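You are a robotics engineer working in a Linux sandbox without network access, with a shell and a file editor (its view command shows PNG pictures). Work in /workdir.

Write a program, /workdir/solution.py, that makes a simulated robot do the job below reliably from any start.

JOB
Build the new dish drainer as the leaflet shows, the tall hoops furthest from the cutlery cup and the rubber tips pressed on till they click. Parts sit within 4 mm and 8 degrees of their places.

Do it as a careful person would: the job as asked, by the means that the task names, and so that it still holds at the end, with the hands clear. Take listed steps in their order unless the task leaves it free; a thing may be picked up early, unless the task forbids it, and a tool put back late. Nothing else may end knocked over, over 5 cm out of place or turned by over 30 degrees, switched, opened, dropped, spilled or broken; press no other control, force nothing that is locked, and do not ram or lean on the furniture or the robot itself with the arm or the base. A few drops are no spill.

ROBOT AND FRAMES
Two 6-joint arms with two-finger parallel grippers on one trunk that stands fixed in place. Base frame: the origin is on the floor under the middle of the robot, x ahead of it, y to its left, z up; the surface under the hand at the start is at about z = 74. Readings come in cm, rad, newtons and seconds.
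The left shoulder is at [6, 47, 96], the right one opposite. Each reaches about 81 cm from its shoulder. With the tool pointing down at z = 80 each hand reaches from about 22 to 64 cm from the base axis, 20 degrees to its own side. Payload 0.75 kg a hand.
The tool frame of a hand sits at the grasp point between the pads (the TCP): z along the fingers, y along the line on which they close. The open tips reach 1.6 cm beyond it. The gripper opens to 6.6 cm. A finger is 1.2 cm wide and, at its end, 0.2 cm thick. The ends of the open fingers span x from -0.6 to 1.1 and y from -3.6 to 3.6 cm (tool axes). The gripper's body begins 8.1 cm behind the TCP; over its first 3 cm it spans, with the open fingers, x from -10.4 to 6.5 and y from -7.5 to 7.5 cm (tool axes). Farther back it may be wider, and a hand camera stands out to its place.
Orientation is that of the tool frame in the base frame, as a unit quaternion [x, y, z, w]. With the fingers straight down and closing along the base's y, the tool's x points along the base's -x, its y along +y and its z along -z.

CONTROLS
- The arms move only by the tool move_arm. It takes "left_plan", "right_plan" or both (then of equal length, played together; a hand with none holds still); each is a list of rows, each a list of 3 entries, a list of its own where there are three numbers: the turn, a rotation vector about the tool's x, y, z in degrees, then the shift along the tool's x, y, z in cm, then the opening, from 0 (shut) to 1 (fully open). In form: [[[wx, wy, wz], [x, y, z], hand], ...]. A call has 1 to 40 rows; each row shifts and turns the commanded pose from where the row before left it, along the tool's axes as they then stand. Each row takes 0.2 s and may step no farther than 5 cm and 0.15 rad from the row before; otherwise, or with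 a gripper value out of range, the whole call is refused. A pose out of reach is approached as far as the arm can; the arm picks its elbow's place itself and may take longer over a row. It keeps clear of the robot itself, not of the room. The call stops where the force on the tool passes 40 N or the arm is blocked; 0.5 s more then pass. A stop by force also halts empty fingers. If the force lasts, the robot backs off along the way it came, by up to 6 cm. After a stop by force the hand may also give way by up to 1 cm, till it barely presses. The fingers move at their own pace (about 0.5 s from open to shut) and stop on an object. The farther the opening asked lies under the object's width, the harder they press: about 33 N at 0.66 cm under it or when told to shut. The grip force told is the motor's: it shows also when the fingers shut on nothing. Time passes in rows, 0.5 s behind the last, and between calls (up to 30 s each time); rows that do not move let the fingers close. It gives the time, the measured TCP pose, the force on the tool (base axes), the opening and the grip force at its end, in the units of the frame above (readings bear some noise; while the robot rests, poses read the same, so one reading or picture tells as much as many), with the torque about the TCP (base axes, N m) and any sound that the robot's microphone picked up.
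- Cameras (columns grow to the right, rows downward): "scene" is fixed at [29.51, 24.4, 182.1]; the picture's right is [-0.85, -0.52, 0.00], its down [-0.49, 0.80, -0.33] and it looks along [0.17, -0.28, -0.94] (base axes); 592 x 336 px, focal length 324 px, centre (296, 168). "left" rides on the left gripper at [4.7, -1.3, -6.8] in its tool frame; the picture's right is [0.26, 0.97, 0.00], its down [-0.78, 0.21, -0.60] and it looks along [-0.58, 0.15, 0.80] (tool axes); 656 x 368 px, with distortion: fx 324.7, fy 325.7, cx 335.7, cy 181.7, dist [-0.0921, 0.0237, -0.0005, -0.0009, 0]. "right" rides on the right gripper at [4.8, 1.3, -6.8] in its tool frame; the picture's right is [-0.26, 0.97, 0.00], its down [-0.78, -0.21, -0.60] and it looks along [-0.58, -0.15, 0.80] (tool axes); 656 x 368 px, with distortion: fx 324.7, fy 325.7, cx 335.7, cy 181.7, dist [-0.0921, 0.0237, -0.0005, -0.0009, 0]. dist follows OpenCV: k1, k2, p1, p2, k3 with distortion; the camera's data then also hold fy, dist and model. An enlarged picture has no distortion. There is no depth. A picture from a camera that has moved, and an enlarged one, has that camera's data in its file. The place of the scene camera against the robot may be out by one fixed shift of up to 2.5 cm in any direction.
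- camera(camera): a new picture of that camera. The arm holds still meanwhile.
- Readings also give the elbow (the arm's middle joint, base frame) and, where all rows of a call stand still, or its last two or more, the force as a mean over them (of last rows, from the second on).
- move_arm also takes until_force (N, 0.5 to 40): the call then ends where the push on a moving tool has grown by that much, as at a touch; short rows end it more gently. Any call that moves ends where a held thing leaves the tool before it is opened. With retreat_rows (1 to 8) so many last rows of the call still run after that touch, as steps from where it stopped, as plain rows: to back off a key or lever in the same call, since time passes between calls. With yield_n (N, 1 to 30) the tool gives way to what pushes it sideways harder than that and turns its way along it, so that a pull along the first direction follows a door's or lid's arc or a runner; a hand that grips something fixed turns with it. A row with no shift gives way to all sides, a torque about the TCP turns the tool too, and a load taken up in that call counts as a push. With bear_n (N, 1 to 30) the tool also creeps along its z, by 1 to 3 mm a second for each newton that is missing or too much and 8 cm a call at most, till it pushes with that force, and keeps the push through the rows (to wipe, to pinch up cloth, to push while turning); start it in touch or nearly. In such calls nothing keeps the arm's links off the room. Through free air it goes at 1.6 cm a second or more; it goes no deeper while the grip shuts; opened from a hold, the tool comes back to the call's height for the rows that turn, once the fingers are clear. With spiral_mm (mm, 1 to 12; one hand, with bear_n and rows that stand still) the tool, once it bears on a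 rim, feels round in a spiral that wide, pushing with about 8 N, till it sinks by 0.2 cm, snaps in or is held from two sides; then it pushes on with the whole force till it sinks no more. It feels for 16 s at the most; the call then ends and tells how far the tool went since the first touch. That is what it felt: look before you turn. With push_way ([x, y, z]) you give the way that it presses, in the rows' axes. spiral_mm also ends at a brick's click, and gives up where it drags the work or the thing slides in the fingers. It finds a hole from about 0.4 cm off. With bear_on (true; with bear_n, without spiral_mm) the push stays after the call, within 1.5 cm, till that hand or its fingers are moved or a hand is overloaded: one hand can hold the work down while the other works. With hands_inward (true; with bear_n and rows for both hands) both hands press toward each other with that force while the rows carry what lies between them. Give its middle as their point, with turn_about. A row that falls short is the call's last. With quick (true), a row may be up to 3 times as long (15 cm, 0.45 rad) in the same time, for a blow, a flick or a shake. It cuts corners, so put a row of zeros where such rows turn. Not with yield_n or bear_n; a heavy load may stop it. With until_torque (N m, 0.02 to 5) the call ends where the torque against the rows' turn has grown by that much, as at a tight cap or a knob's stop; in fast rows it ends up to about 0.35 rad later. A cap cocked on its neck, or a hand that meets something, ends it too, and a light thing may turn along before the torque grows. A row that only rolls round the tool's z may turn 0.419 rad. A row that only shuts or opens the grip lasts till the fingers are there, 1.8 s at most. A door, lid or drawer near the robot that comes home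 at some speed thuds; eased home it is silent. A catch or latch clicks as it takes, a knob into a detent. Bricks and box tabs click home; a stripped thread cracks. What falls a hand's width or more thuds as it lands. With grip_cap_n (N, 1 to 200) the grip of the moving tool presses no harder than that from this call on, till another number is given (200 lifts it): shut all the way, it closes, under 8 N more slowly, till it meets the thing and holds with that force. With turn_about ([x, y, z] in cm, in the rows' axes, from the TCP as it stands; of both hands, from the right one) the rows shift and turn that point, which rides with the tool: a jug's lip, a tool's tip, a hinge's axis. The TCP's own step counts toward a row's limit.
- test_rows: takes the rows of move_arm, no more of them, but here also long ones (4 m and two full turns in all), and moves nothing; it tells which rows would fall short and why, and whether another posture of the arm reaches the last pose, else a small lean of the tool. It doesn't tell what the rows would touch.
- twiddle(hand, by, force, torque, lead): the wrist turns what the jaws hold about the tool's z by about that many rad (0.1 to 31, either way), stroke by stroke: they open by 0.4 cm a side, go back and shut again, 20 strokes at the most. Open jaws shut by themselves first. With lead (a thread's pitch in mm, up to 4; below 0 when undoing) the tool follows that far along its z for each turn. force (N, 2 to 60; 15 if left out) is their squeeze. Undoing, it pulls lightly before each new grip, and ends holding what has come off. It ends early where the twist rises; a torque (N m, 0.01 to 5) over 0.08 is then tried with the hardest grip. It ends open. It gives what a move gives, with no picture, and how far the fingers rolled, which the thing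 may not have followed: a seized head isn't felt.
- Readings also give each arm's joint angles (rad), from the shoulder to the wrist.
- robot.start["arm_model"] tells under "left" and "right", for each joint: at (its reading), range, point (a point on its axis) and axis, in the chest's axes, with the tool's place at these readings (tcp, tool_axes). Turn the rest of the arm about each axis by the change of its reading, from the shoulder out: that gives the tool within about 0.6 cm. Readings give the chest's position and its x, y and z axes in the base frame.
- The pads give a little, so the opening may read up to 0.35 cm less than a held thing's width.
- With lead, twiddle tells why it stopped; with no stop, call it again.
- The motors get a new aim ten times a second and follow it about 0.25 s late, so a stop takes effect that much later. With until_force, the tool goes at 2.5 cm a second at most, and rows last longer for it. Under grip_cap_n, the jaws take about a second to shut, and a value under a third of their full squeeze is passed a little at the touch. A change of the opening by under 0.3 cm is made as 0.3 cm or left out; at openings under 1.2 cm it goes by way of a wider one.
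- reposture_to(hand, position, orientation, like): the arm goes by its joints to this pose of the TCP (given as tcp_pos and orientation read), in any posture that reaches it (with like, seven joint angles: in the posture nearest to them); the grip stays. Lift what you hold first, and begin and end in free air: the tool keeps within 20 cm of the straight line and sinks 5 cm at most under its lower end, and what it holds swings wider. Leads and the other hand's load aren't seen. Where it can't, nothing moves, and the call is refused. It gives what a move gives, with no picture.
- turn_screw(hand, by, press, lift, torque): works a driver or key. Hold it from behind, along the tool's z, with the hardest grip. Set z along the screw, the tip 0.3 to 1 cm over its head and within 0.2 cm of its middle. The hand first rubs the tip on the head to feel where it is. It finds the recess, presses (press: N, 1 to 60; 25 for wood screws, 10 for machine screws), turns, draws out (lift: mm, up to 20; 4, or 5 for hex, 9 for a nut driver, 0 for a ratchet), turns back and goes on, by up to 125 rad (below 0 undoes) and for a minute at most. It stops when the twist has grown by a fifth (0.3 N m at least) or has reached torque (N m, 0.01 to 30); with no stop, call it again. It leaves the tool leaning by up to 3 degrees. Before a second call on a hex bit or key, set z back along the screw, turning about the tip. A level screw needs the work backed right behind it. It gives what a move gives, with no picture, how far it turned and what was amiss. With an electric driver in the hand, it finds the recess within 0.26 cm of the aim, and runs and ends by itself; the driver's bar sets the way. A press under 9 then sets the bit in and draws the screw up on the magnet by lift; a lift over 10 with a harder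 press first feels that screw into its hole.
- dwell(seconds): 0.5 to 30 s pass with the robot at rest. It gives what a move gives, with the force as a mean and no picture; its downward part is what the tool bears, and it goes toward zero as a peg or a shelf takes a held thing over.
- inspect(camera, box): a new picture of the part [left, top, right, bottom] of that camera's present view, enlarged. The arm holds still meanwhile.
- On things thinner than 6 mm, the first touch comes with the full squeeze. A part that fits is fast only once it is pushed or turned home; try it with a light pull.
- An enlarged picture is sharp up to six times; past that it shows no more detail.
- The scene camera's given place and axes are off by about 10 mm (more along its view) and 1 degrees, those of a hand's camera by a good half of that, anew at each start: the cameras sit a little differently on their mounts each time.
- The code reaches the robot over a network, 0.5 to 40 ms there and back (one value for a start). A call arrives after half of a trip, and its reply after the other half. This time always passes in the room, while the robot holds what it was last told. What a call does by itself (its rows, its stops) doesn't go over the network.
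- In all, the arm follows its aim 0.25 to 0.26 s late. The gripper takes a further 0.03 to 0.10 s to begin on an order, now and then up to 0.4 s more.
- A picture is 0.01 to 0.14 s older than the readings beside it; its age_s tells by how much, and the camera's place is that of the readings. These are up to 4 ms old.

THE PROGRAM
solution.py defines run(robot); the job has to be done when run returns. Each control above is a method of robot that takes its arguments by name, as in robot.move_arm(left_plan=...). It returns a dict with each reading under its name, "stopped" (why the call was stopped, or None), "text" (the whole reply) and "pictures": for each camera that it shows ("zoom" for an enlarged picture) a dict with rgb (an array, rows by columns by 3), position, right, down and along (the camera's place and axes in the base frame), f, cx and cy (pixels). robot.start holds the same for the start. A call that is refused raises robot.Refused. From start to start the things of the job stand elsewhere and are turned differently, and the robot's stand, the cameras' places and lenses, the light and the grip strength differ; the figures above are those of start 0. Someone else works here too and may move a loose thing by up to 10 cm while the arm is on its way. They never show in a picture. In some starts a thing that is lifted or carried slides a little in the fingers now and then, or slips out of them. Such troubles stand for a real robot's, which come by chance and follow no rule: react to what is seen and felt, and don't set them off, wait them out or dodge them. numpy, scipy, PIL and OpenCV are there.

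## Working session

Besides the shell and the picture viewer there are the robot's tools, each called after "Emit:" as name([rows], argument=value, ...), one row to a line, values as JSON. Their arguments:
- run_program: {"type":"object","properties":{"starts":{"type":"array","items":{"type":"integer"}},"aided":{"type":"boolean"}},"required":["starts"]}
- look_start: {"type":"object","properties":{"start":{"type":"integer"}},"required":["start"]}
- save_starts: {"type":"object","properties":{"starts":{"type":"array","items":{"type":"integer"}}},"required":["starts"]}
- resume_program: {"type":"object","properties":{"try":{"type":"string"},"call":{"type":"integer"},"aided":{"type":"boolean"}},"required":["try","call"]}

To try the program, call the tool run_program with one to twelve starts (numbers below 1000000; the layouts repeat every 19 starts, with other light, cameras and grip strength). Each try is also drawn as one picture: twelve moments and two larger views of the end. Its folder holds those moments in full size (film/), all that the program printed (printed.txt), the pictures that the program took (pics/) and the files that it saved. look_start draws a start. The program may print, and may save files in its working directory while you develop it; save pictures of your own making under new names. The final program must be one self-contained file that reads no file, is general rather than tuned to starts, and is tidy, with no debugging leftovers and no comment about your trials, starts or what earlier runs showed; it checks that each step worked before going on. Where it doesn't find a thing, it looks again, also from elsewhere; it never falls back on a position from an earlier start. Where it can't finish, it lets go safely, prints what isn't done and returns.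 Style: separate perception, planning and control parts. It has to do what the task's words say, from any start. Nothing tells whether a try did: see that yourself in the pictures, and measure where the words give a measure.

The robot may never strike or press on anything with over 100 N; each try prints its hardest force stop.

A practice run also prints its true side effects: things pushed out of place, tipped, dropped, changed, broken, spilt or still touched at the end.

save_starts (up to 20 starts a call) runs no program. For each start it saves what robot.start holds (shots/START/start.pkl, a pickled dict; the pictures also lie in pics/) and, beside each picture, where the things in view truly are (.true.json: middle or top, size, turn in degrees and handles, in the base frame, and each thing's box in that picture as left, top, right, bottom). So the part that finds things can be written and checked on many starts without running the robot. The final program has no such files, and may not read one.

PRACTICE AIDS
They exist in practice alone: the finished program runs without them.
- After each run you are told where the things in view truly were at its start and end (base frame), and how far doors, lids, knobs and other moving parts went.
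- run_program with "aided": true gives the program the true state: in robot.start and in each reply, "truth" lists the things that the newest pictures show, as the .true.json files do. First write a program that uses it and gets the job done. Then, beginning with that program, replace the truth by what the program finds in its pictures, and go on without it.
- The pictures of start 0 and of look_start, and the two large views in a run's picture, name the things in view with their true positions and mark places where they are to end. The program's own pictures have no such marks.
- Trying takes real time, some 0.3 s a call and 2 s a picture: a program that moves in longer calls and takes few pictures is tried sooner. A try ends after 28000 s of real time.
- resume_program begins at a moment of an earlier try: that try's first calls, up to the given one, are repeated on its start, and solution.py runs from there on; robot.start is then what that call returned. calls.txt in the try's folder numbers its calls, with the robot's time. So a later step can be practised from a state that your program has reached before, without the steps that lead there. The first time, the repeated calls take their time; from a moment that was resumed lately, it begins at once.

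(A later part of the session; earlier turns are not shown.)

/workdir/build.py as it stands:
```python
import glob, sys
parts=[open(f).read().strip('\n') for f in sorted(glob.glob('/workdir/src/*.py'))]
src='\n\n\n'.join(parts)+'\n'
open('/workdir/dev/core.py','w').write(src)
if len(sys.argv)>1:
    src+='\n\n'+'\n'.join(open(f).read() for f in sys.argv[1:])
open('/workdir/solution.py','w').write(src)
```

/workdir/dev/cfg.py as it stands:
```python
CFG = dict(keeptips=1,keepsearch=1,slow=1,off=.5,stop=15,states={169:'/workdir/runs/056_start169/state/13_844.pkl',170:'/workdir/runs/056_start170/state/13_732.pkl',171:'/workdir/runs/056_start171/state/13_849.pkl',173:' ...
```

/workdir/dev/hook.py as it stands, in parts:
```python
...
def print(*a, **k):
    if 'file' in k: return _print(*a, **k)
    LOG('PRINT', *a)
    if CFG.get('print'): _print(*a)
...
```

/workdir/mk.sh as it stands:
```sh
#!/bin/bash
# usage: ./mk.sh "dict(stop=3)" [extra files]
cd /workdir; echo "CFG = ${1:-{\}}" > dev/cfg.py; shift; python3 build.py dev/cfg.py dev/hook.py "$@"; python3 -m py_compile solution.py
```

```bash
cd /workdir && cut -c1-200 runs/059_start170/log.txt | grep -v 'slow miss\|settle' | head -90; echo ------; cut -c1-200 runs/060_start173/log.txt | grep -v 'slow miss\|settle' | head -150
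```

```text
 732    0  ==== seat 13 tip real 573
 732    0  = choose seat tip -> tip[27.90 -29.29 74.37 h-3 l0.1] plan 0.9 r(0.2,0.0,1.4 p40 l0 c0.3) insert r(0.2,0.0,1.4 p40 l0 c0.0) 
 732    0  > pick tip[27.90 -29.29 74.37 h-3 l0.1] r(0.2,0.0,1.4 p40 l0 c0.3)
 736 1389   = glance tip[27.89 -29.29 74.37 h-78 l0.1] -> True fit q1.14 n33 v1 d0.074 step [-0. -0.  0.] [0.   0.01 0.  ] 001_glance
 741 1394   gripped right 1.52
 743 1398  = choose seat tip -> tip[27.88 -29.21 81.66 h-78 l0.3] plan 0.6 r(0.1,-0.0,1.4 p40 l0 c0.0) insert r(0.1,-0.0,1.4 p40 l0 c0.0) 
 743 1398  > insert tip[27.88 -29.21 81.66 h-78 l0.3] seat tip r(0.1,-0.0,1.4 p40 l0 c0.0)
 744 1401   = park left ->  
 749 1418    = measure left ->  fit q1.74 n147 v2 d0.044 step [-0.1  0.1 -0. ] [-0.05 -0.06  0.01] 002_measure
 749 1418   = at_rest post[50.08 5.12 75.45 h-129 l0.3] ->  
 749 1418   SEATED post [0.03 0.04 0.03] lean 0.3 
 761 1454    = measure left ->  fit q1.01 n104 v5 d0.061 step [-1.1  1.9  0.5] [-0.1   0.06 -0.01] 003_measure
 761 1454   = in_hand tip[50.16 5.29 93.75 h-128 l1.3] ->  
 762 1462   = park left ->  
 777 1478   = _line_up tip[49.70 4.70 87.81 h-129 l0.3] -> 0.02 
 779 1481   bear 6 off [0.17 0.28 1.  ] F [1.8, 4.2, 13.9] turn 1.5
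 780 1482   bear 10 off [0.23 0.24 0.98] F [-2.3, -4.0, 18.4] turn 1.5
 781 1483   bear 14 off [0.15 0.16 0.78] F [3.1, 2.6, 20.5] turn 1.1
 782 1484   bear 18 off [-1.31 -1.49 -5.37] F [1.0, 1.4, 2.8] turn 6.9
 783 1490   PRINT BAD PRESS done 0
 784 1491  X insert the tip did not go in 
 784 1491  PRINT Looking again, as the tip did not go in.
 784 1491  > recover tip[49.66 4.79 89.63 h-128 l0.5] False
 791 1504    = measure left ->  fit q1.10 n57 v3 d0.060 step [ 0.7 -4.7  0.3] [ 0.24  0.   -0.07] 004_measure
 791 1504   = in_hand tip[50.44 5.72 92.54 h-123 l74.4] ->  
 791 1504   > put_away tip[50.44 5.72 92.54 h-123 l74.4]
 796 1519  = choose seat tip -> tip[27.88 -29.22 74.56 h102 l0.2] plan 0.7 r(0.2,0.0,1.4 p40 l0 c0.1) insert r(0.2,0.0,1.4 p40 l0 c0.0) 
 796 1519  > pick tip[27.88 -29.22 74.56 h102 l0.2] r(0.2,0.0,1.4 p40 l0 c0.1)
 799 1526   = glance tip[27.91 -29.30 74.48 h-78 l0.2] -> True fit q1.14 n31 v1 d0.075 step [-0.   0.1  0. ] [ 0.11 -0.02  0.01] 005_glance
 804 1532   gripped right 1.52
 806 1536  = choose seat tip -> tip[27.67 -29.36 80.81 h-77 l0.6] plan 0.6 r(0.1,0.1,1.4 p40 l0 c0.0) insert r(0.1,0.1,1.4 p40 l0 c0.1) 
 806 1536  > insert tip[27.67 -29.36 80.81 h-77 l0.6] seat tip r(0.1,0.1,1.4 p40 l0 c0.1)
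 807 1538   = park left ->  
 813 1563    = measure left ->  fit q1.70 n149 v2 d0.044 step [-0.   0.1  0. ] [-0.02  0.03 -0.05] 006_measure
 813 1563   = at_rest post[50.12 5.11 75.40 h-129 l0.3] ->  
 813 1563   SEATED post [ 0.06  0.02 -0.01] lean 0.3 
 818 1572    = measure left ->  fit q0.95 n72 v3 d0.070 step [ 0.4 -0.1 -0.1] [-0.03 -0.02  0.09] 007_measure
 818 1572   = in_hand tip[50.21 5.22 92.85 h-129 l0.9] ->  
 819 1576   = park left ->  
 824 1582    = _line_up tip[50.00 5.08 87.87 h-129 l0.3] -> 0.07 
 826 1585    bear 6 off [0.21 0.05 0.51] F [2.6, 1.7, 11.7] turn 0.8
 827 1586    !! move_arm None heard: snap 
 827 1586    bear 10 off [0.14 0.01 0.03] F [3.2, 2.2, 14.9] turn 0.3
 827 1586   = _press tip[50.22 5.07 86.43 h-129 l0.6] -> True 
 834 1603    = measure left ->  fit q1.14 n115 v2 d0.040 step [ 0.3  0.3 -0. ] [0.   0.   0.07] 008_measure
 834 1603   = at_rest tip[50.07 5.07 86.47 h-129 l0.7] ->  
 834 1603  SEATED tip [ 0.   -0.01  0.07] lean 0.4 
 834 1603  ==== seat 14 tip real 723
 834 1603  = choose seat tip -> tip[27.89 -34.80 74.37 h-112 l0.1] plan 3.5 r(0.1,0.0,1.7 p10 l0 c0.0) rest r(0.1,0.0,1.7 p10 l0 c0.1) 
 834 1603  > pick tip[27.89 -34.80 74.37 h-112 l0.1] r(0.1,0.0,1.7 p10 l0 c0.0)
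 837 1608   = glance tip[27.93 -34.87 74.37 h23 l0.2] -> True fit q1.14 n44 v1 d0.053 step [ 0.2 -0.1  0. ] [-0.01 -0.07 -0.  ] 009_glance
 840 1612   gripped right 1.55
 841 1614  = choose seat tip -> tip[28.01 -34.91 76.85 h23 l0.3] plan 3.5 r(0.0,-0.0,1.6 p9 l0 c0.0) rest r(0.0,-0.0,1.6 p9 l0 c0.1) 
 841 1614  > set_down tip[28.01 -34.91 76.85 h23 l0.3] r(0.0,-0.0,1.6 p9 l0 c0.1)
 842 1617   = park left ->  
 852 1648    = measure left ->  fit q1.05 n89 v5 d0.072 step [-0.5  0.6 -0.1] [ 0.01 -0.06 -0.03] 010_measure
 852 1648   = in_hand tip[26.90 -0.80 78.87 h6 l0.6] ->  
 862 1666    = measure left ->  fit q1.14 n82 v2 d0.057 step [-0.1 -0.  -0. ] [ 0.21  0.03 -0.01] 011_measure
 862 1666   = at_rest tip[27.14 -0.89 74.01 h6 l0.1] ->  
 862 1666  = choose seat tip -> tip[27.14 -0.89 74.01 h6 l0.1] plan 0.5 l(0.1,0.0,1.7 p10 l0 c0.1) insert l(0.1,0.0,1.7 p10 l0 c0.0) 
 862 1666  > pick tip[27.14 -0.89 74.01 h6 l0.1] l(0.1,0.0,1.7 p10 l0 c0.1)
 864 1671   = park right ->  
 867 1675   = glance tip[27.10 -0.96 74.01 h6 l0.1] -> True fit q1.14 n46 v1 d0.053 step [ 0. -0. -0.] [ 0.05 -0.06  0.  ] 012_glance
 871 1680   gripped left 1.52
 873 1683  = choose seat tip -> tip[27.13 -1.00 79.63 h6 l0.1] plan 0.4 l(-0.0,0.0,1.6 p9 l0 c0.0) insert l(-0.0,0.0,1.6 p9 l0 c0.0) 
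 873 1683  > insert tip[27.13 -1.00 79.63 h6 l0.1] seat tip l(-0.0,0.0,1.6 p9 l0 c0.0)
 880 1706    = measure right ->  fit q1.73 n146 v2 d0.049 step [0.4 0.1 0. ] [-0.07  0.06  0.03] 013_measure
 880 1706   = at_rest post[49.29 12.58 75.41 h-129 l0.2] ->  
 880 1706   SEATED post [ 0.05  0.05 -0.  ] lean 0.2 
 887 1716    = measure right ->  fit q0.99 n93 v4 d0.065 step [-0.2  0.2 -0. ] [ 0.09 -0.13 -0.02] 014_measure
 887 1716   = in_hand tip[49.39 12.55 92.99 h111 l0.7] ->  
 897 1726    = _line_up tip[49.21 12.55 87.90 h111 l0.2] -> 0.05 
 899 1729    !! move_arm None heard: snap 
 899 1729    bear 6 off [ 0.06 -0.03  0.04] F [1.4, -2.1, 12.0] turn 0.4
 899 1729   = _press tip[49.32 12.52 86.46 h111 l0.5] -> True 
 905 1740    = measure right ->  fit q1.14 n113 v2 d0.041 step [-0.4  0.2 -0. ] [0.01 0.02 0.08] 015_measure
 905 1740   = at_rest tip[49.23 12.55 86.49 h111 l0.7] ->  
 905 1740  SEATED tip [-0.02 -0.02  0.08] lean 0.5 
 905 1740  END real 813 cpu 22 mb 154
------
 754    0  ==== seat 13 tip real 586
 754    0  = choose seat tip -> tip[27.04 -18.27 74.34 h-60 l0.0] plan 1.4 l(0.4,0.0,1.6 p40 l0 c0.7) insert l(0.4,0.0,1.6 p40 l0 c0.0) 
 754    0  > pick tip[27.04 -18.27 74.34 h-60 l0.0] l(0.4,0.0,1.6 p40 l0 c0.7)
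 756 1382   = park right ->  
 759 1388   = glance tip[27.16 -18.23 74.28 h75 l0.2] -> True fit q1.14 n33 v1 d0.077 step [-0.1  0.1  0.2] [0.09 0.1  0.01] 001_glance
 765 1394   gripped left 1.5
 767 1398  = choose seat tip -> tip[27.19 -18.54 82.01 h75 l0.7] plan 0.7 l(0.3,-0.0,1.5 p39 l0 c0.0) insert l(0.3,-0.0,1.5 p39 l0 c0.0) 
 767 1398  > insert tip[27.19 -18.54 82.01 h75 l0.7] seat tip l(0.3,-0.0,1.5 p39 l0 c0.0)
 774 1420    = measure right ->  fit q1.73 n149 v2 d0.045 step [ 0.1 -0.   0. ] [-0.12  0.02 -0.05] 002_measure
 774 1420   = at_rest post[51.48 10.67 75.41 h-131 l0.2] ->  
 774 1420   SEATED post [ 0.14  0.03 -0.  ] lean 0.2 
 786 1452    = measure right ->  fit q0.92 n62 v5 d0.136 step [-0.9  2.8  0.1] [ 0.18  0.12 -0.43] 003_measure
 787 1461    = park right ->  
 787 1461    HELD OUT 45
 795 1478    = measure right ->  fit q0.88 n79 v4 d0.068 step [-0.7 -1.2  0.3] [-0.06  0.04 -0.21] 004_measure
 796 1482    = park right ->  
 797 1485   = in_hand tip[51.33 10.45 92.58 h-145 l1.7] ->  
 807 1496   = _line_up tip[51.85 11.03 87.66 h-146 l0.3] -> 0.08 
 809 1498   bear 6 off [0.35 0.02 1.11] F [-4.8, 6.7, 16.0] turn 1.5
 810 1499   bear 10 off [ 0.35 -0.02  0.99] F [-3.1, 3.8, 19.2] turn 1.5
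 811 1500   bear 14 off [-0.39  0.15 -1.6 ] F [2.5, -1.4, 5.1] turn 1.7
 812 1504   PRINT BAD PRESS done 0
 813 1506  X insert the tip did not go in 
 813 1506  PRINT Looking again, as the tip did not go in.
 813 1506  > recover tip[52.14 10.99 89.60 h-146 l0.4] False
 826 1540    = measure right ->  fit q0.67 n44 v5 d0.235 step [ 0.1 -0.6 -0.1] [-0.01  0.    0.03] 005_measure
 827 1544    = park right ->  
 827 1544    HELD OUT 41
 837 1566    = measure right ->  fit q0.80 n34 v5 d0.124 step [ 0.  1. -0.] [-0.27 -0.02 -0.13] 006_measure
 839 1572    = park right ->  
 840 1575   = in_hand tip[52.01 10.63 91.43 h-146 l34.7] ->  
 840 1575   > put_away tip[52.01 10.63 91.43 h-146 l34.7]
 846 1591  = choose seat tip -> tip[28.09 6.37 75.04 h95 l74.4] plan 1.2 l(0.5,0.0,1.4 p60 l0 c0.0) insert l(0.5,0.0,1.4 p60 l0 c0.1) 
 846 1591  > pick tip[28.09 6.37 75.04 h95 l74.4] l(0.5,0.0,1.4 p60 l0 c0.0)
 849 1597   = glance tip[28.01 6.07 74.95 h95 l74.1] -> True fit q0.67 n58 v1 d0.078 step [-0.1  0.3 -0.3] [0.3  0.09 0.01] 007_glance
 855 1602   gripped left 1.47
 857 1606  = choose seat tip -> tip[28.15 5.93 80.46 h94 l74.3] plan 1.1 l(0.5,-0.0,1.5 p59 l0 c0.0) insert l(0.5,-0.0,1.5 p59 l0 c0.1) 
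 857 1606  > insert tip[28.15 5.93 80.46 h94 l74.3] seat tip l(0.5,-0.0,1.5 p59 l0 c0.1)
 863 1630    = measure right ->  fit q1.67 n145 v2 d0.050 step [0.  0.2 0. ] [ 0.06 -0.02  0.04] 008_measure
 863 1630   = at_rest post[51.42 10.63 75.45 h-131 l0.4] ->  
 863 1630   SEATED post [ 0.06 -0.01  0.04] lean 0.4 
 870 1640    = measure right ->  fit q1.04 n104 v4 d0.065 step [-0.2 -8.9  0.4] [0.29 0.   0.29] 009_measure
 870 1640   = in_hand tip[51.29 11.48 92.80 h94 l54.8] ->  
 870 1640  X insert the tip has slid in the fingers 
 870 1640  PRINT Looking again, as the tip has slid in the fingers.
 870 1640  > recover tip[51.29 11.48 92.80 h94 l54.8] False
 881 1658    = measure right ->  fit q0.89 n118 v5 d0.065 step [ 0.4  3.2 -0.6] [ 0.06  0.06 -0.02] 010_measure
 881 1658   = in_hand tip[51.24 11.53 93.30 h95 l62.9] ->  
 881 1658   > put_away tip[51.24 11.53 93.30 h95 l62.9]
 886 1674  = choose seat tip -> tip[28.25 4.75 75.83 h95 l122.9] plan 11.4 r(0.4,0.0,0.8 p130 l0 c0.0) rest r(0.4,0.0,0.8 p130 l0 c1.5) 
 886 1674  > pick tip[28.25 4.75 75.83 h95 l122.9] r(0.4,0.0,0.8 p130 l0 c0.0)
 888 1700   = park left ->  
 892 1711   = glance tip[28.55 4.46 75.78 h95 l123.3] -> True fit q1.05 n55 v1 d0.064 step [ 0.1  0.3 -0.2] [ 0.31 -0.27  0.02] 011_glance
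 897 1717   gripped right 1.48
 899 1720  = choose seat tip -> tip[28.60 4.52 80.70 h95 l123.2] plan 12.0 r(0.4,-0.1,0.7 p129 l0 c0.0) rest r(0.4,-0.1,0.7 p129 l0 c1.4) 
 899 1720  > set_down tip[28.60 4.52 80.70 h95 l123.2] r(0.4,-0.1,0.7 p129 l0 c1.4)
 906 1744    = measure left ->  fit q0.97 n77 v3 d0.060 step [ 0.  -3.7 -0.2] [ 0.24 -0.04  0.12] 012_measure
 906 1744   = in_hand tip[28.43 -0.41 82.58 h-86 l63.3] ->  
 907 1749   = park left ->  
 916 1768    = measure left ->  fit q1.14 n114 v2 d0.039 step [ 0.9 -0.4  0. ] [-0.06 -0.17 -0.04] 013_measure
 916 1768   = at_rest tip[28.29 -0.57 74.88 h95 l90.4] ->  
 916 1768  = choose seat tip -> tip[28.29 -0.57 74.88 h95 l90.4] plan 4.4 l(0.5,0.0,1.2 p70 l0 c2.8) insert l(0.5,0.0,1.2 p70 l0 c0.1) 
 916 1768  > pick tip[28.29 -0.57 74.88 h95 l90.4] l(0.5,0.0,1.2 p70 l0 c2.8)
 919 1778   = park right ->  
 922 1784   = glance tip[28.30 -0.56 74.87 h95 l90.4] -> True fit q1.14 n52 v1 d0.053 step [0.  0.1 0. ] [-0.01 -0.01  0.  ] 014_glance
 931 1792   gripped left 1.48
 933 1796  = choose seat tip -> tip[28.38 -0.59 81.47 h118 l90.3] plan 1.6 l(0.4,-0.1,1.3 p69 l0 c0.0) insert l(0.4,-0.1,1.3 p69 l0 c0.1) 
 933 1796  > insert tip[28.38 -0.59 81.47 h118 l90.3] seat tip l(0.4,-0.1,1.3 p69 l0 c0.1)
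 941 1818    = measure right ->  fit q1.77 n211 v3 d0.057 step [ 0. -0.  0.] [-0.02  0.03  0.07] 015_measure
 941 1818   = at_rest post[51.45 10.63 75.52 h-131 l0.4] ->  
 941 1818   SEATED post [ 0.09 -0.01  0.11] lean 0.4 
 951 1840    = measure right ->  fit q0.71 n48 v5 d0.111 step [-0.6  1.1  0.5] [ 0.14  0.11 -0.17] 016_measure
 951 1840   = in_hand tip[51.28 10.76 93.01 h-160 l0.5] ->  
 952 1845   = park right ->  
 957 1851    = _line_up tip[51.43 10.50 88.05 h-161 l0.5] -> 0.04 
 959 1853    bear 6 off [0.09 0.03 0.42] F [-3.4, 5.6, 11.9] turn 0.6
 960 1854    !! move_arm None heard: snap 
 960 1854    bear 10 off [ 0.03  0.02 -0.05] F [-0.2, 2.0, 11.9] turn 0.3
 960 1854   = _press tip[51.42 10.51 86.46 h-161 l0.5] -> True 
 967 1870    = measure right ->  fit q0.85 n104 v2 d0.056 step [0.4 0.5 0. ] [-0.06  0.    0.1 ] 017_measure
 967 1870   = at_rest tip[51.43 10.64 86.62 h-161 l1.0] ->  
 967 1870  SEATED tip [0.02 0.05 0.1 ] lean 0.6 
 967 1870  ==== seat 14 tip real 931
 967 1870  = choose seat tip -> tip[26.99 -29.33 74.31 h-171 l0.3] plan 3.4 r(0.1,0.0,1.7 p10 l0 c0.0) rest r(0.1,0.0,1.7 p10 l0 c0.1) 
 967 1870  > pick tip[26.99 -29.33 74.31 h-171 l0.3] r(0.1,0.0,1.7 p10 l0 c0.0)
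 971 1880   = glance tip[26.99 -29.30 74.31 h9 l0.3] -> True fit q1.14 n19 v1 d0.142 step [-0.1 -0.   0. ] [-0.   -0.03  0.  ] 018_glance
 974 1884   gripped right 1.48
 975 1886  = choose seat tip -> tip[26.96 -29.22 76.75 h9 l0.4] plan 3.4 r(-0.0,0.0,1.7 p10 l0 c0.0) rest r(-0.0,0.0,1.7 p10 l0 c0.1) 
 975 1886  > set_down tip[26.96 -29.22 76.75 h9 l0.4] r(-0.0,0.0,1.7 p10 l0 c0.1)
 976 1890   = park left ->  
 988 1926    = measure left ->  fit q1.00 n95 v5 d0.069 step [-0.1  1.6 -0.1] [-0.08 -0.02 -0.03] 019_measure
 988 1926   = in_hand tip[27.90 5.74 78.83 h-85 l1.5] ->  
 989 1931   = park left ->  
 998 1950    = measure left ->  fit q1.14 n67 v2 d0.055 step [ 0.   0.1 -0. ] [ 0.05  0.03 -0.03] 020_measure
 998 1950   = at_rest tip[28.05 5.41 73.98 h-86 l0.1] ->  
 998 1950  = choose seat tip -> tip[28.05 5.41 73.98 h-86 l0.1] plan 0.5 l(0.0,0.0,1.7 p0 l0 c0.1) insert l(0.0,0.0,1.7 p0 l0 c0.0) 
 998 1950  > pick tip[28.05 5.41 73.98 h-86 l0.1] l(0.0,0.0,1.7 p0 l0 c0.1)
1000 1956   = park right ->  
1003 1962   = glance tip[28.12 5.38 73.98 h-176 l0.3] -> True fit q1.14 n49 v1 d0.058 step [ 0.2 -0.3  0.1] [-0.05 -0.03 -0.  ] 021_glance
1009 1968   gripped left 1.48
1010 1970  = choose seat tip -> tip[28.13 5.32 76.36 h-176 l0.3] plan 0.4 l(-0.0,0.1,1.7 p0 l0 c0.0) insert l(-0.0,0.1,1.7 p0 l0 c0.1) 
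1010 1970  > insert tip[28.13 5.32 76.36 h-176 l0.3] seat tip l(-0.0,0.1,1.7 p0 l0 c0.1)
1017 1993    = measure right ->  fit q1.60 n149 v2 d0.048 step [ 0.  0. -0.] [ 0.04  0.   -0.03] 022_measure
1017 1993   = at_rest post[50.86 18.15 75.44 h-26 l0.3] ->  
1017 1993   SEATED post [0.05 0.02 0.03] lean 0.3 
1027 2006    = measure right ->  fit q0.96 n109 v5 d0.070 step [-0.   1.7 -0. ] [-0.21 -0.13 -0.11] 023_measure
1027 2006   = in_hand tip[50.89 18.22 93.14 h-56 l2.3] ->  
1037 2016    = _line_up tip[50.80 18.15 87.89 h-56 l0.5] -> 0.04 
1039 2018    !! move_arm None heard: snap 
1039 2018    bear 6 off [ 0.06 -0.06  0.1 ] F [-2.2, 0.4, 10.3] turn 0.4
1039 2018   = _press tip[50.87 18.04 86.53 h-56 l0.5] -> True 
1045 2028    = measure right ->  fit q0.87 n113 v2 d0.047 step [-0. -0.  0.] [0.04 0.04 0.06] 024_measure
1045 2028   = at_rest tip[50.86 18.11 86.50 h-56 l0.3] ->  
1045 2028  SEATED tip [ 0.02 -0.05  0.06] lean 0.0 
1045 2028  END real 1035 cpu 78 mb 156
```

```bash
cd /workdir && cp -r src src_bak_060 && ./mk.sh "dict(keepsearch=1,keep=.45,slow=1,keeptips=1,print=1)" && python3 -c "
for n in (176,178,179,180,181,182,183,184): print(n,n%19)"
```

```text
176 5
178 7
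179 8
180 9
181 10
182 11
183 12
184 13
```

Emit:
run_program(starts=[176,178,179,180,181,182,183,184])

```text
start 176: the program ran to its end; ended at 2424 s after 1249 calls; force stops 0; side effects: none; picture: runs/061_start176/film.png
truly, at the start (base frame, cm): drainer deck middle [40.9, -3.0, 75.5], turned -91.0 degrees; tall plate hoop middle [50.0, 40.0, 79.3], turned -90.0 degrees; tall plate hoop middle [34.7, 31.3, 79.3], turned -90.0 degrees; tall plate hoop middle [50.1, 31.4, 79.3], turned -90.0 degrees; tall plate hoop middle [34.6, 39.9, 79.3], turned -90.0 degrees; low saucer hoop middle [50.0, 35.7, 77.6], turned -90.0 degrees; low saucer hoop middle [34.7, 27.0, 77.6], turned -90.0 degrees; low saucer hoop middle [50.1, 27.1, 77.6], turned -90.0 degrees; low saucer hoop middle [34.6, 35.6, 77.6], turned -90.0 degrees; beech drainer handle middle [50.1, 22.8, 77.4], turned -90.0 degrees; beech drainer handle middle [34.7, 22.7, 77.4], turned -90.0 degrees; beech glass post middle [52.2, -28.9, 80.4], turned -93.0 degrees; beech glass post middle [51.9, -34.4, 80.4], turned -93.0 degrees; beech glass post middle [51.7, -39.9, 80.4], turned -93.0 degrees; black cutlery cup middle [39.8, -30.3, 78.4], turned -93.0 degrees; teal cutlery divider middle [44.7, -42.6, 79.3], turned -93.0 degrees
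truly, at the end (base frame, cm): drainer deck middle [40.9, -3.0, 75.5], turned -91.0 degrees; tall plate hoop middle [37.1, 4.7, 80.3], turned 89.0 degrees; tall plate hoop middle [37.2, 7.0, 80.3], turned -92.0 degrees; tall plate hoop middle [37.0, 2.1, 80.3], turned -91.0 degrees; tall plate hoop middle [37.2, 9.6, 80.3], turned -91.0 degrees; low saucer hoop middle [36.9, -6.0, 78.6], turned 89.0 degrees; low saucer hoop middle [36.9, -3.4, 78.6], turned 89.0 degrees; low saucer hoop middle [36.8, -8.6, 78.6], turned -91.0 degrees; low saucer hoop middle [37.0, -0.8, 78.6], turned 88.0 degrees; beech drainer handle middle [40.6, -19.0, 78.4], turned 89.0 degrees; beech drainer handle middle [41.3, 12.9, 78.4], turned 89.0 degrees; beech glass post middle [49.0, -7.2, 81.4], turned -67.0 degrees; beech glass post middle [49.4, 7.8, 81.4], turned -134.0 degrees; beech glass post middle [49.2, 0.4, 81.4], turned 177.0 degrees; black cutlery cup middle [36.2, -13.8, 79.4], turned -91.0 degrees; teal cutlery divider middle [36.3, -13.8, 80.7], turned -91.0 degrees
Looking again, as the tall hoop did not go in.
Looking again, as the tall hoop has slid in the fingers.
Looking again, as the left arm was stopped: stopped in row 8 (left hand): the held thing left the tool; the commanded pose is now the measured one.
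Looking again, as the tall hoop has slid in the fingers.
Looking again, as the low hoop has slid in the fingers.
The drainer is built.

start 178: the program ran to its end; ended at 4953 s after 2059 calls; force stops 0; side effects: drainer hoop on the floor; picture: runs/061_start178/film.png
truly, at the start (base frame, cm): drainer deck middle [52.5, 5.1, 75.5], turned -91.0 degrees; tall plate hoop middle [55.8, 50.2, 79.3], turned -88.0 degrees; tall plate hoop middle [40.8, 41.0, 79.3], turned -88.0 degrees; tall plate hoop middle [56.2, 41.6, 79.3], turned -88.0 degrees; tall plate hoop middle [40.5, 49.6, 79.3], turned -88.0 degrees; low saucer hoop middle [56.0, 45.9, 77.6], turned -88.0 degrees; low saucer hoop middle [41.0, 36.7, 77.6], turned -88.0 degrees; low saucer hoop middle [56.4, 37.3, 77.6], turned -88.0 degrees; low saucer hoop middle [40.6, 45.3, 77.6], turned -88.0 degrees; beech drainer handle middle [56.5, 33.0, 77.4], turned -88.0 degrees; beech drainer handle middle [41.1, 32.4, 77.4], turned -88.0 degrees; beech glass post middle [62.7, -19.0, 80.4], turned -92.0 degrees; beech glass post middle [62.5, -24.5, 80.4], turned -92.0 degrees; beech glass post middle [62.4, -29.9, 80.4], turned -92.0 degrees; black cutlery cup middle [50.3, -20.6, 78.4], turned -92.0 degrees; teal cutlery divider middle [55.5, -32.8, 79.3], turned -92.0 degrees
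truly, at the end (base frame, cm): drainer deck middle [50.6, 8.3, 75.5], turned -90.0 degrees; tall plate hoop middle [46.6, 18.0, 80.3], turned -90.0 degrees; tall plate hoop middle [46.6, 15.9, 80.3], turned -90.0 degrees; tall plate hoop middle [46.6, 12.8, 80.3], turned 90.0 degrees; low saucer hoop middle [46.6, 5.2, 78.6], turned 90.0 degrees; low saucer hoop middle [46.6, 7.7, 78.6], turned 90.0 degrees; low saucer hoop middle [46.6, 2.6, 78.6], turned -90.0 degrees; low saucer hoop middle [46.6, 10.4, 78.6], turned -90.0 degrees; beech drainer handle middle [50.6, -7.7, 78.4], turned 90.0 degrees; beech drainer handle middle [50.6, 24.3, 78.4], turned 90.0 degrees; beech glass post middle [58.8, 4.3, 81.4], turned -28.0 degrees; beech glass post middle [58.8, 19.3, 81.4], turned -30.0 degrees; beech glass post middle [58.8, 11.8, 81.4], turned -19.0 degrees; black cutlery cup middle [46.1, -2.6, 79.4], turned -90.0 degrees; teal cutlery divider middle [46.1, -2.6, 80.7], turned 90.0 degrees; black sponge dish middle [57.4, -2.7, 76.7], turned -90.0 degrees
Looking again, as the left arm was stopped: stopped in row 31 (left hand): the held thing left the tool; the commanded pose is now the measured one.
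Looking again, as the left arm finds no way aside.
Looking again, as the left arm finds no way aside.
Looking again, as the left arm finds no way aside.
Looking again, as the left arm finds no way aside.
Looking again, as the left arm finds no way aside.
Looking again, as the left arm finds no way aside.
Looking again, as the tall hoop has to be taken up anew.
Looking again, as the left arm finds no way aside.
Looking again, as the left arm finds no way aside.
Looking again, as the left arm finds no way aside.
Looking again, as the left arm finds no way aside.
Looking again, as the left arm finds no way aside.
Looking again, as the fingers did not close on the tall hoop.
Looking again, as the tall hoop has to be taken up anew.
Looking again, as the tall hoop is not where it was.
Looking again, as the post did not go in.
Looking again, as the tall hoop is not where it was.
Looking again, as not found: tall hoop.
Looking again, as not found: tall hoop.
Looking again, as not found: tall hoop.
Gave up: one mishap followed another. Not put in: tall hoop (1)

start 179: the program ran to its end; ended at 2309 s after 1141 calls; force stops 0; side effects: none; picture: runs/061_start179/film.png
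truly, at the start (base frame, cm): drainer deck middle [48.2, -3.5, 75.5], turned -91.0 degrees; tall plate hoop middle [51.3, 37.8, 79.3], turned -90.0 degrees; tall plate hoop middle [35.9, 29.3, 79.3], turned -90.0 degrees; tall plate hoop middle [51.3, 29.2, 79.3], turned -90.0 degrees; tall plate hoop middle [35.9, 37.9, 79.3], turned -90.0 degrees; low saucer hoop middle [51.3, 33.5, 77.6], turned -90.0 degrees; low saucer hoop middle [35.9, 25.0, 77.6], turned -90.0 degrees; low saucer hoop middle [51.3, 24.9, 77.6], turned -90.0 degrees; low saucer hoop middle [35.9, 33.6, 77.6], turned -90.0 degrees; beech drainer handle middle [51.3, 20.6, 77.4], turned -90.0 degrees; beech drainer handle middle [35.9, 20.7, 77.4], turned -90.0 degrees; beech glass post middle [57.8, -27.4, 80.4], turned -86.0 degrees; beech glass post middle [58.2, -32.9, 80.4], turned -86.0 degrees; beech glass post middle [58.6, -38.4, 80.4], turned -86.0 degrees; black cutlery cup middle [45.7, -30.4, 78.4], turned -86.0 degrees; teal cutlery divider middle [52.1, -41.9, 79.3], turned -86.0 degrees
truly, at the end (base frame, cm): drainer deck middle [48.1, -3.5, 75.5], turned -91.0 degrees; tall plate hoop middle [44.3, 4.1, 80.3], turned -91.0 degrees; tall plate hoop middle [44.4, 8.8, 80.3], turned -91.0 degrees; tall plate hoop middle [44.3, 1.3, 80.3], turned -92.0 degrees; tall plate hoop middle [44.4, 6.5, 80.3], turned 88.0 degrees; low saucer hoop middle [44.0, -9.1, 78.6], turned -91.0 degrees; low saucer hoop middle [44.1, -3.9, 78.6], turned 89.0 degrees; low saucer hoop middle [44.1, -6.5, 78.6], turned -91.0 degrees; low saucer hoop middle [44.2, -1.5, 78.6], turned 89.0 degrees; beech drainer handle middle [47.8, -19.5, 78.4], turned 89.0 degrees; beech drainer handle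 middle [48.6, 12.5, 78.4], turned 89.0 degrees; beech glass post middle [56.4, -0.2, 81.4], turned 15.0 degrees; beech glass post middle [56.2, -7.7, 81.4], turned -61.0 degrees; beech glass post middle [56.6, 7.3, 81.4], turned -77.0 degrees; black cutlery cup middle [43.4, -14.4, 79.4], turned 89.0 degrees; teal cutlery divider middle [43.4, -14.4, 80.7], turned -91.0 degrees
The drainer is built.

start 180: the program ran to its end; ended at 2822 s after 1268 calls; force stops 0; side effects: none; picture: runs/061_start180/film.png
truly, at the start (base frame, cm): drainer deck middle [53.5, -14.5, 75.5], turned -87.0 degrees; tall plate hoop middle [59.5, 28.4, 79.3], turned -91.0 degrees; tall plate hoop middle [43.9, 20.2, 79.3], turned -91.0 degrees; tall plate hoop middle [59.3, 19.8, 79.3], turned -91.0 degrees; tall plate hoop middle [44.1, 28.8, 79.3], turned -91.0 degrees; low saucer hoop middle [59.4, 24.1, 77.6], turned -91.0 degrees; low saucer hoop middle [43.8, 15.9, 77.6], turned -91.0 degrees; low saucer hoop middle [59.2, 15.5, 77.6], turned -91.0 degrees; low saucer hoop middle [44.0, 24.5, 77.6], turned -91.0 degrees; beech drainer handle middle [59.1, 11.2, 77.4], turned -91.0 degrees; beech drainer handle middle [43.7, 11.6, 77.4], turned -91.0 degrees; beech glass post middle [62.1, -38.8, 80.4], turned -90.0 degrees; beech glass post middle [62.1, -44.3, 80.4], turned -90.0 degrees; beech glass post middle [62.1, -49.8, 80.4], turned -90.0 degrees; black cutlery cup middle [49.8, -40.8, 78.4], turned -90.0 degrees; teal cutlery divider middle [55.3, -52.8, 79.3], turned -90.0 degrees
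truly, at the end (base frame, cm): drainer deck middle [53.5, -14.5, 75.5], turned -87.0 degrees; tall plate hoop middle [49.2, -9.8, 80.3], turned 93.0 degrees; tall plate hoop middle [48.7, -2.3, 80.3], turned 93.0 degrees; tall plate hoop middle [49.0, -7.2, 80.3], turned 93.0 degrees; tall plate hoop middle [48.8, -4.6, 80.3], turned -87.0 degrees; low saucer hoop middle [49.8, -20.5, 78.6], turned 93.0 degrees; low saucer hoop middle [49.4, -12.7, 78.6], turned 93.0 degrees; low saucer hoop middle [49.7, -17.9, 78.6], turned 93.0 degrees; low saucer hoop middle [49.5, -15.3, 78.6], turned 93.0 degrees; beech drainer handle middle [54.4, -30.4, 78.4], turned 93.0 degrees; beech drainer handle middle [52.6, 1.4, 78.4], turned -87.0 degrees; beech glass post middle [61.5, -10.6, 81.4], turned -68.0 degrees; beech glass post middle [61.0, -3.1, 81.4], turned 1.0 degrees; beech glass post middle [61.9, -18.1, 81.4], turned -71.0 degrees; black cutlery cup middle [49.6, -25.8, 79.4], turned -87.0 degrees; teal cutlery divider middle [49.6, -25.8, 80.7], turned 93.0 degrees
Looking again, as the low hoop has slid in the fingers.
The drainer is built.

start 181: the program ran to its end; ended at 2269 s after 1153 calls; force stops 0; side effects: none; picture: runs/061_start181/film.png
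truly, at the start (base frame, cm): drainer deck middle [41.9, -4.9, 75.5], turned -92.0 degrees; tall plate hoop middle [49.8, 39.1, 79.3], turned -93.0 degrees; tall plate hoop middle [34.1, 31.2, 79.3], turned -93.0 degrees; tall plate hoop middle [49.5, 30.5, 79.3], turned -93.0 degrees; tall plate hoop middle [34.5, 39.8, 79.3], turned -93.0 degrees; low saucer hoop middle [49.7, 34.8, 77.6], turned -93.0 degrees; low saucer hoop middle [33.9, 26.9, 77.6], turned -93.0 degrees; low saucer hoop middle [49.3, 26.2, 77.6], turned -93.0 degrees; low saucer hoop middle [34.3, 35.5, 77.6], turned -93.0 degrees; beech drainer handle middle [49.1, 21.9, 77.4], turned -93.0 degrees; beech drainer handle middle [33.7, 22.6, 77.4], turned -93.0 degrees; beech glass post middle [52.1, -28.8, 80.4], turned -90.0 degrees; beech glass post middle [52.1, -34.3, 80.4], turned -90.0 degrees; beech glass post middle [52.1, -39.8, 80.4], turned -90.0 degrees; black cutlery cup middle [39.8, -30.8, 78.4], turned -90.0 degrees; teal cutlery divider middle [45.3, -42.8, 79.3], turned -90.0 degrees
truly, at the end (base frame, cm): drainer deck middle [41.9, -4.9, 75.5], turned -92.0 degrees; tall plate hoop middle [38.1, 0.0, 80.3], turned 88.0 degrees; tall plate hoop middle [38.4, 7.8, 80.3], turned -92.0 degrees; tall plate hoop middle [38.2, 2.3, 80.3], turned 88.0 degrees; tall plate hoop middle [38.3, 5.2, 80.3], turned 88.0 degrees; low saucer hoop middle [37.6, -10.4, 78.6], turned 88.0 degrees; low saucer hoop middle [38.0, -2.6, 78.6], turned -92.0 degrees; low saucer hoop middle [37.7, -7.8, 78.6], turned -92.0 degrees; low saucer hoop middle [37.9, -5.2, 78.6], turned 88.0 degrees; beech drainer handle middle [41.2, -20.9, 78.4], turned -92.0 degrees; beech drainer handle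 middle [42.5, 11.1, 78.4], turned 88.0 degrees; beech glass post middle [49.9, -9.1, 81.4], turned -78.0 degrees; beech glass post middle [50.2, -1.7, 81.4], turned -137.0 degrees; beech glass post middle [50.5, 5.8, 81.4], turned -150.0 degrees; black cutlery cup middle [36.9, -15.7, 79.4], turned 88.0 degrees; teal cutlery divider middle [36.9, -15.7, 80.7], turned -93.0 degrees
Looking again, as the sponge dish is not where it was.
The drainer is built.

start 182: the program ran to its end; ended at 2680 s after 1347 calls; force stops 0; side effects: none; picture: runs/061_start182/film.png
truly, at the start (base frame, cm): drainer deck middle [52.3, 0.6, 75.5], turned -87.0 degrees; tall plate hoop middle [55.4, 41.3, 79.3], turned -89.0 degrees; tall plate hoop middle [40.1, 32.5, 79.3], turned -89.0 degrees; tall plate hoop middle [55.5, 32.7, 79.3], turned -89.0 degrees; tall plate hoop middle [40.0, 41.1, 79.3], turned -89.0 degrees; low saucer hoop middle [55.5, 37.0, 77.6], turned -89.0 degrees; low saucer hoop middle [40.2, 28.2, 77.6], turned -89.0 degrees; low saucer hoop middle [55.6, 28.4, 77.6], turned -89.0 degrees; low saucer hoop middle [40.1, 36.8, 77.6], turned -89.0 degrees; beech drainer handle middle [55.6, 24.1, 77.4], turned -89.0 degrees; beech drainer handle middle [40.2, 23.9, 77.4], turned -89.0 degrees; beech glass post middle [60.7, -23.4, 80.4], turned -90.0 degrees; beech glass post middle [60.7, -28.9, 80.4], turned -90.0 degrees; beech glass post middle [60.7, -34.4, 80.4], turned -90.0 degrees; black cutlery cup middle [48.4, -25.4, 78.4], turned -90.0 degrees; teal cutlery divider middle [53.9, -37.4, 79.3], turned -90.0 degrees
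truly, at the end (base frame, cm): drainer deck middle [52.3, 0.6, 75.5], turned -87.0 degrees; tall plate hoop middle [48.0, 7.7, 80.3], turned -88.0 degrees; tall plate hoop middle [47.8, 10.3, 80.3], turned -87.0 degrees; tall plate hoop middle [48.1, 5.1, 80.3], turned -87.0 degrees; tall plate hoop middle [47.7, 12.7, 80.3], turned 93.0 degrees; low saucer hoop middle [48.5, -2.8, 78.6], turned -87.0 degrees; low saucer hoop middle [48.3, -0.1, 78.6], turned 93.0 degrees; low saucer hoop middle [48.5, -5.2, 78.6], turned -87.0 degrees; low saucer hoop middle [48.2, 2.4, 78.6], turned 93.0 degrees; beech drainer handle middle [53.1, -15.4, 78.4], turned 93.0 degrees; beech drainer handle middle [51.5, 16.5, 78.4], turned -87.0 degrees; beech glass post middle [60.0, 12.0, 81.4], turned -79.0 degrees; beech glass post middle [60.7, -3.0, 81.4], turned -158.0 degrees; beech glass post middle [60.3, 4.5, 81.4], turned -96.0 degrees; black cutlery cup middle [48.4, -10.6, 79.4], turned 93.0 degrees; teal cutlery divider middle [48.4, -10.6, 80.7], turned 93.0 degrees
The handle does not sit right.
Looking again, as the low hoop did not go in.
Looking again, as the low hoop has slid in the fingers.
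Looking again, as the divider did not go in.
The drainer is built.

start 183: the program ran to its end; ended at 2280 s after 1123 calls; force stops 0; side effects: none; picture: runs/061_start183/film.png
truly, at the start (base frame, cm): drainer deck middle [47.0, -4.0, 75.5], turned -91.0 degrees; tall plate hoop middle [52.1, 39.4, 79.3], turned -95.0 degrees; tall plate hoop middle [36.0, 32.2, 79.3], turned -95.0 degrees; tall plate hoop middle [51.3, 30.8, 79.3], turned -95.0 degrees; tall plate hoop middle [36.8, 40.8, 79.3], turned -95.0 degrees; low saucer hoop middle [51.7, 35.1, 77.6], turned -95.0 degrees; low saucer hoop middle [35.6, 28.0, 77.6], turned -95.0 degrees; low saucer hoop middle [50.9, 26.6, 77.6], turned -95.0 degrees; low saucer hoop middle [36.4, 36.5, 77.6], turned -95.0 degrees; beech drainer handle middle [50.5, 22.3, 77.4], turned -95.0 degrees; beech drainer handle middle [35.2, 23.7, 77.4], turned -95.0 degrees; beech glass post middle [59.1, -29.7, 80.4], turned -95.0 degrees; beech glass post middle [58.7, -35.2, 80.4], turned -95.0 degrees; beech glass post middle [58.2, -40.6, 80.4], turned -95.0 degrees; black cutlery cup middle [46.7, -30.7, 78.4], turned -95.0 degrees; teal cutlery divider middle [51.2, -43.1, 79.3], turned -95.0 degrees
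truly, at the end (base frame, cm): drainer deck middle [47.0, -4.0, 75.5], turned -91.0 degrees; tall plate hoop middle [43.0, 0.5, 80.3], turned -91.0 degrees; tall plate hoop middle [43.2, 8.3, 80.3], turned 89.0 degrees; tall plate hoop middle [43.1, 3.6, 80.3], turned -91.0 degrees; tall plate hoop middle [43.1, 6.0, 80.3], turned 89.0 degrees; low saucer hoop middle [43.0, -9.7, 78.6], turned 89.0 degrees; low saucer hoop middle [43.1, -1.7, 78.6], turned 89.0 degrees; low saucer hoop middle [42.9, -7.1, 78.6], turned -91.0 degrees; low saucer hoop middle [43.0, -4.6, 78.6], turned 89.0 degrees; beech drainer handle middle [46.8, -20.0, 78.4], turned -91.0 degrees; beech drainer handle middle [47.3, 12.0, 78.4], turned 89.0 degrees; beech glass post middle [55.2, -8.2, 81.4], turned -76.0 degrees; beech glass post middle [55.4, 6.8, 81.4], turned -150.0 degrees; beech glass post middle [55.3, -0.6, 81.4], turned -153.0 degrees; black cutlery cup middle [42.3, -15.0, 79.4], turned -92.0 degrees; teal cutlery divider middle [42.3, -15.0, 80.7], turned 89.0 degrees
The drainer is built.

start 184: the program ran to its end; ended at 2334 s after 1182 calls; force stops 0; side effects: none; picture: runs/061_start184/film.png
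truly, at the start (base frame, cm): drainer deck middle [48.4, 1.8, 75.5], turned -89.0 degrees; tall plate hoop middle [52.3, 44.5, 79.3], turned -89.0 degrees; tall plate hoop middle [37.1, 35.6, 79.3], turned -89.0 degrees; tall plate hoop middle [52.5, 35.9, 79.3], turned -89.0 degrees; tall plate hoop middle [37.0, 44.2, 79.3], turned -89.0 degrees; low saucer hoop middle [52.4, 40.2, 77.6], turned -89.0 degrees; low saucer hoop middle [37.2, 31.3, 77.6], turned -89.0 degrees; low saucer hoop middle [52.6, 31.6, 77.6], turned -89.0 degrees; low saucer hoop middle [37.0, 39.9, 77.6], turned -89.0 degrees; beech drainer handle middle [52.7, 27.3, 77.4], turned -89.0 degrees; beech drainer handle middle [37.3, 27.0, 77.4], turned -89.0 degrees; beech glass post middle [57.0, -23.8, 80.4], turned -94.0 degrees; beech glass post middle [56.6, -29.3, 80.4], turned -94.0 degrees; beech glass post middle [56.3, -34.8, 80.4], turned -94.0 degrees; black cutlery cup middle [44.6, -25.0, 78.4], turned -94.0 degrees; teal cutlery divider middle [49.3, -37.3, 79.3], turned -94.0 degrees
truly, at the end (base frame, cm): drainer deck middle [48.4, 1.8, 75.5], turned -89.0 degrees; tall plate hoop middle [44.3, 8.8, 80.3], turned 91.0 degrees; tall plate hoop middle [44.2, 11.4, 80.3], turned -89.0 degrees; tall plate hoop middle [44.3, 6.4, 80.3], turned 91.0 degrees; tall plate hoop middle [44.1, 14.0, 80.3], turned 91.0 degrees; low saucer hoop middle [44.4, -1.5, 78.6], turned 91.0 degrees; low saucer hoop middle [44.4, 1.2, 78.6], turned 91.0 degrees; low saucer hoop middle [44.5, -3.9, 78.6], turned -89.0 degrees; low saucer hoop middle [44.4, 3.9, 78.6], turned 91.0 degrees; beech drainer handle middle [48.8, -14.2, 78.4], turned 91.0 degrees; beech drainer handle middle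 [48.1, 17.8, 78.4], turned 91.0 degrees; beech glass post middle [56.7, -2.0, 81.4], turned -56.0 degrees; beech glass post middle [56.4, 13.0, 81.4], turned -121.0 degrees; beech glass post middle [56.6, 5.5, 81.4], turned -162.0 degrees; black cutlery cup middle [44.1, -9.2, 79.4], turned 91.0 degrees; teal cutlery divider middle [44.1, -9.2, 80.7], turned 91.0 degrees
The drainer is built.
```

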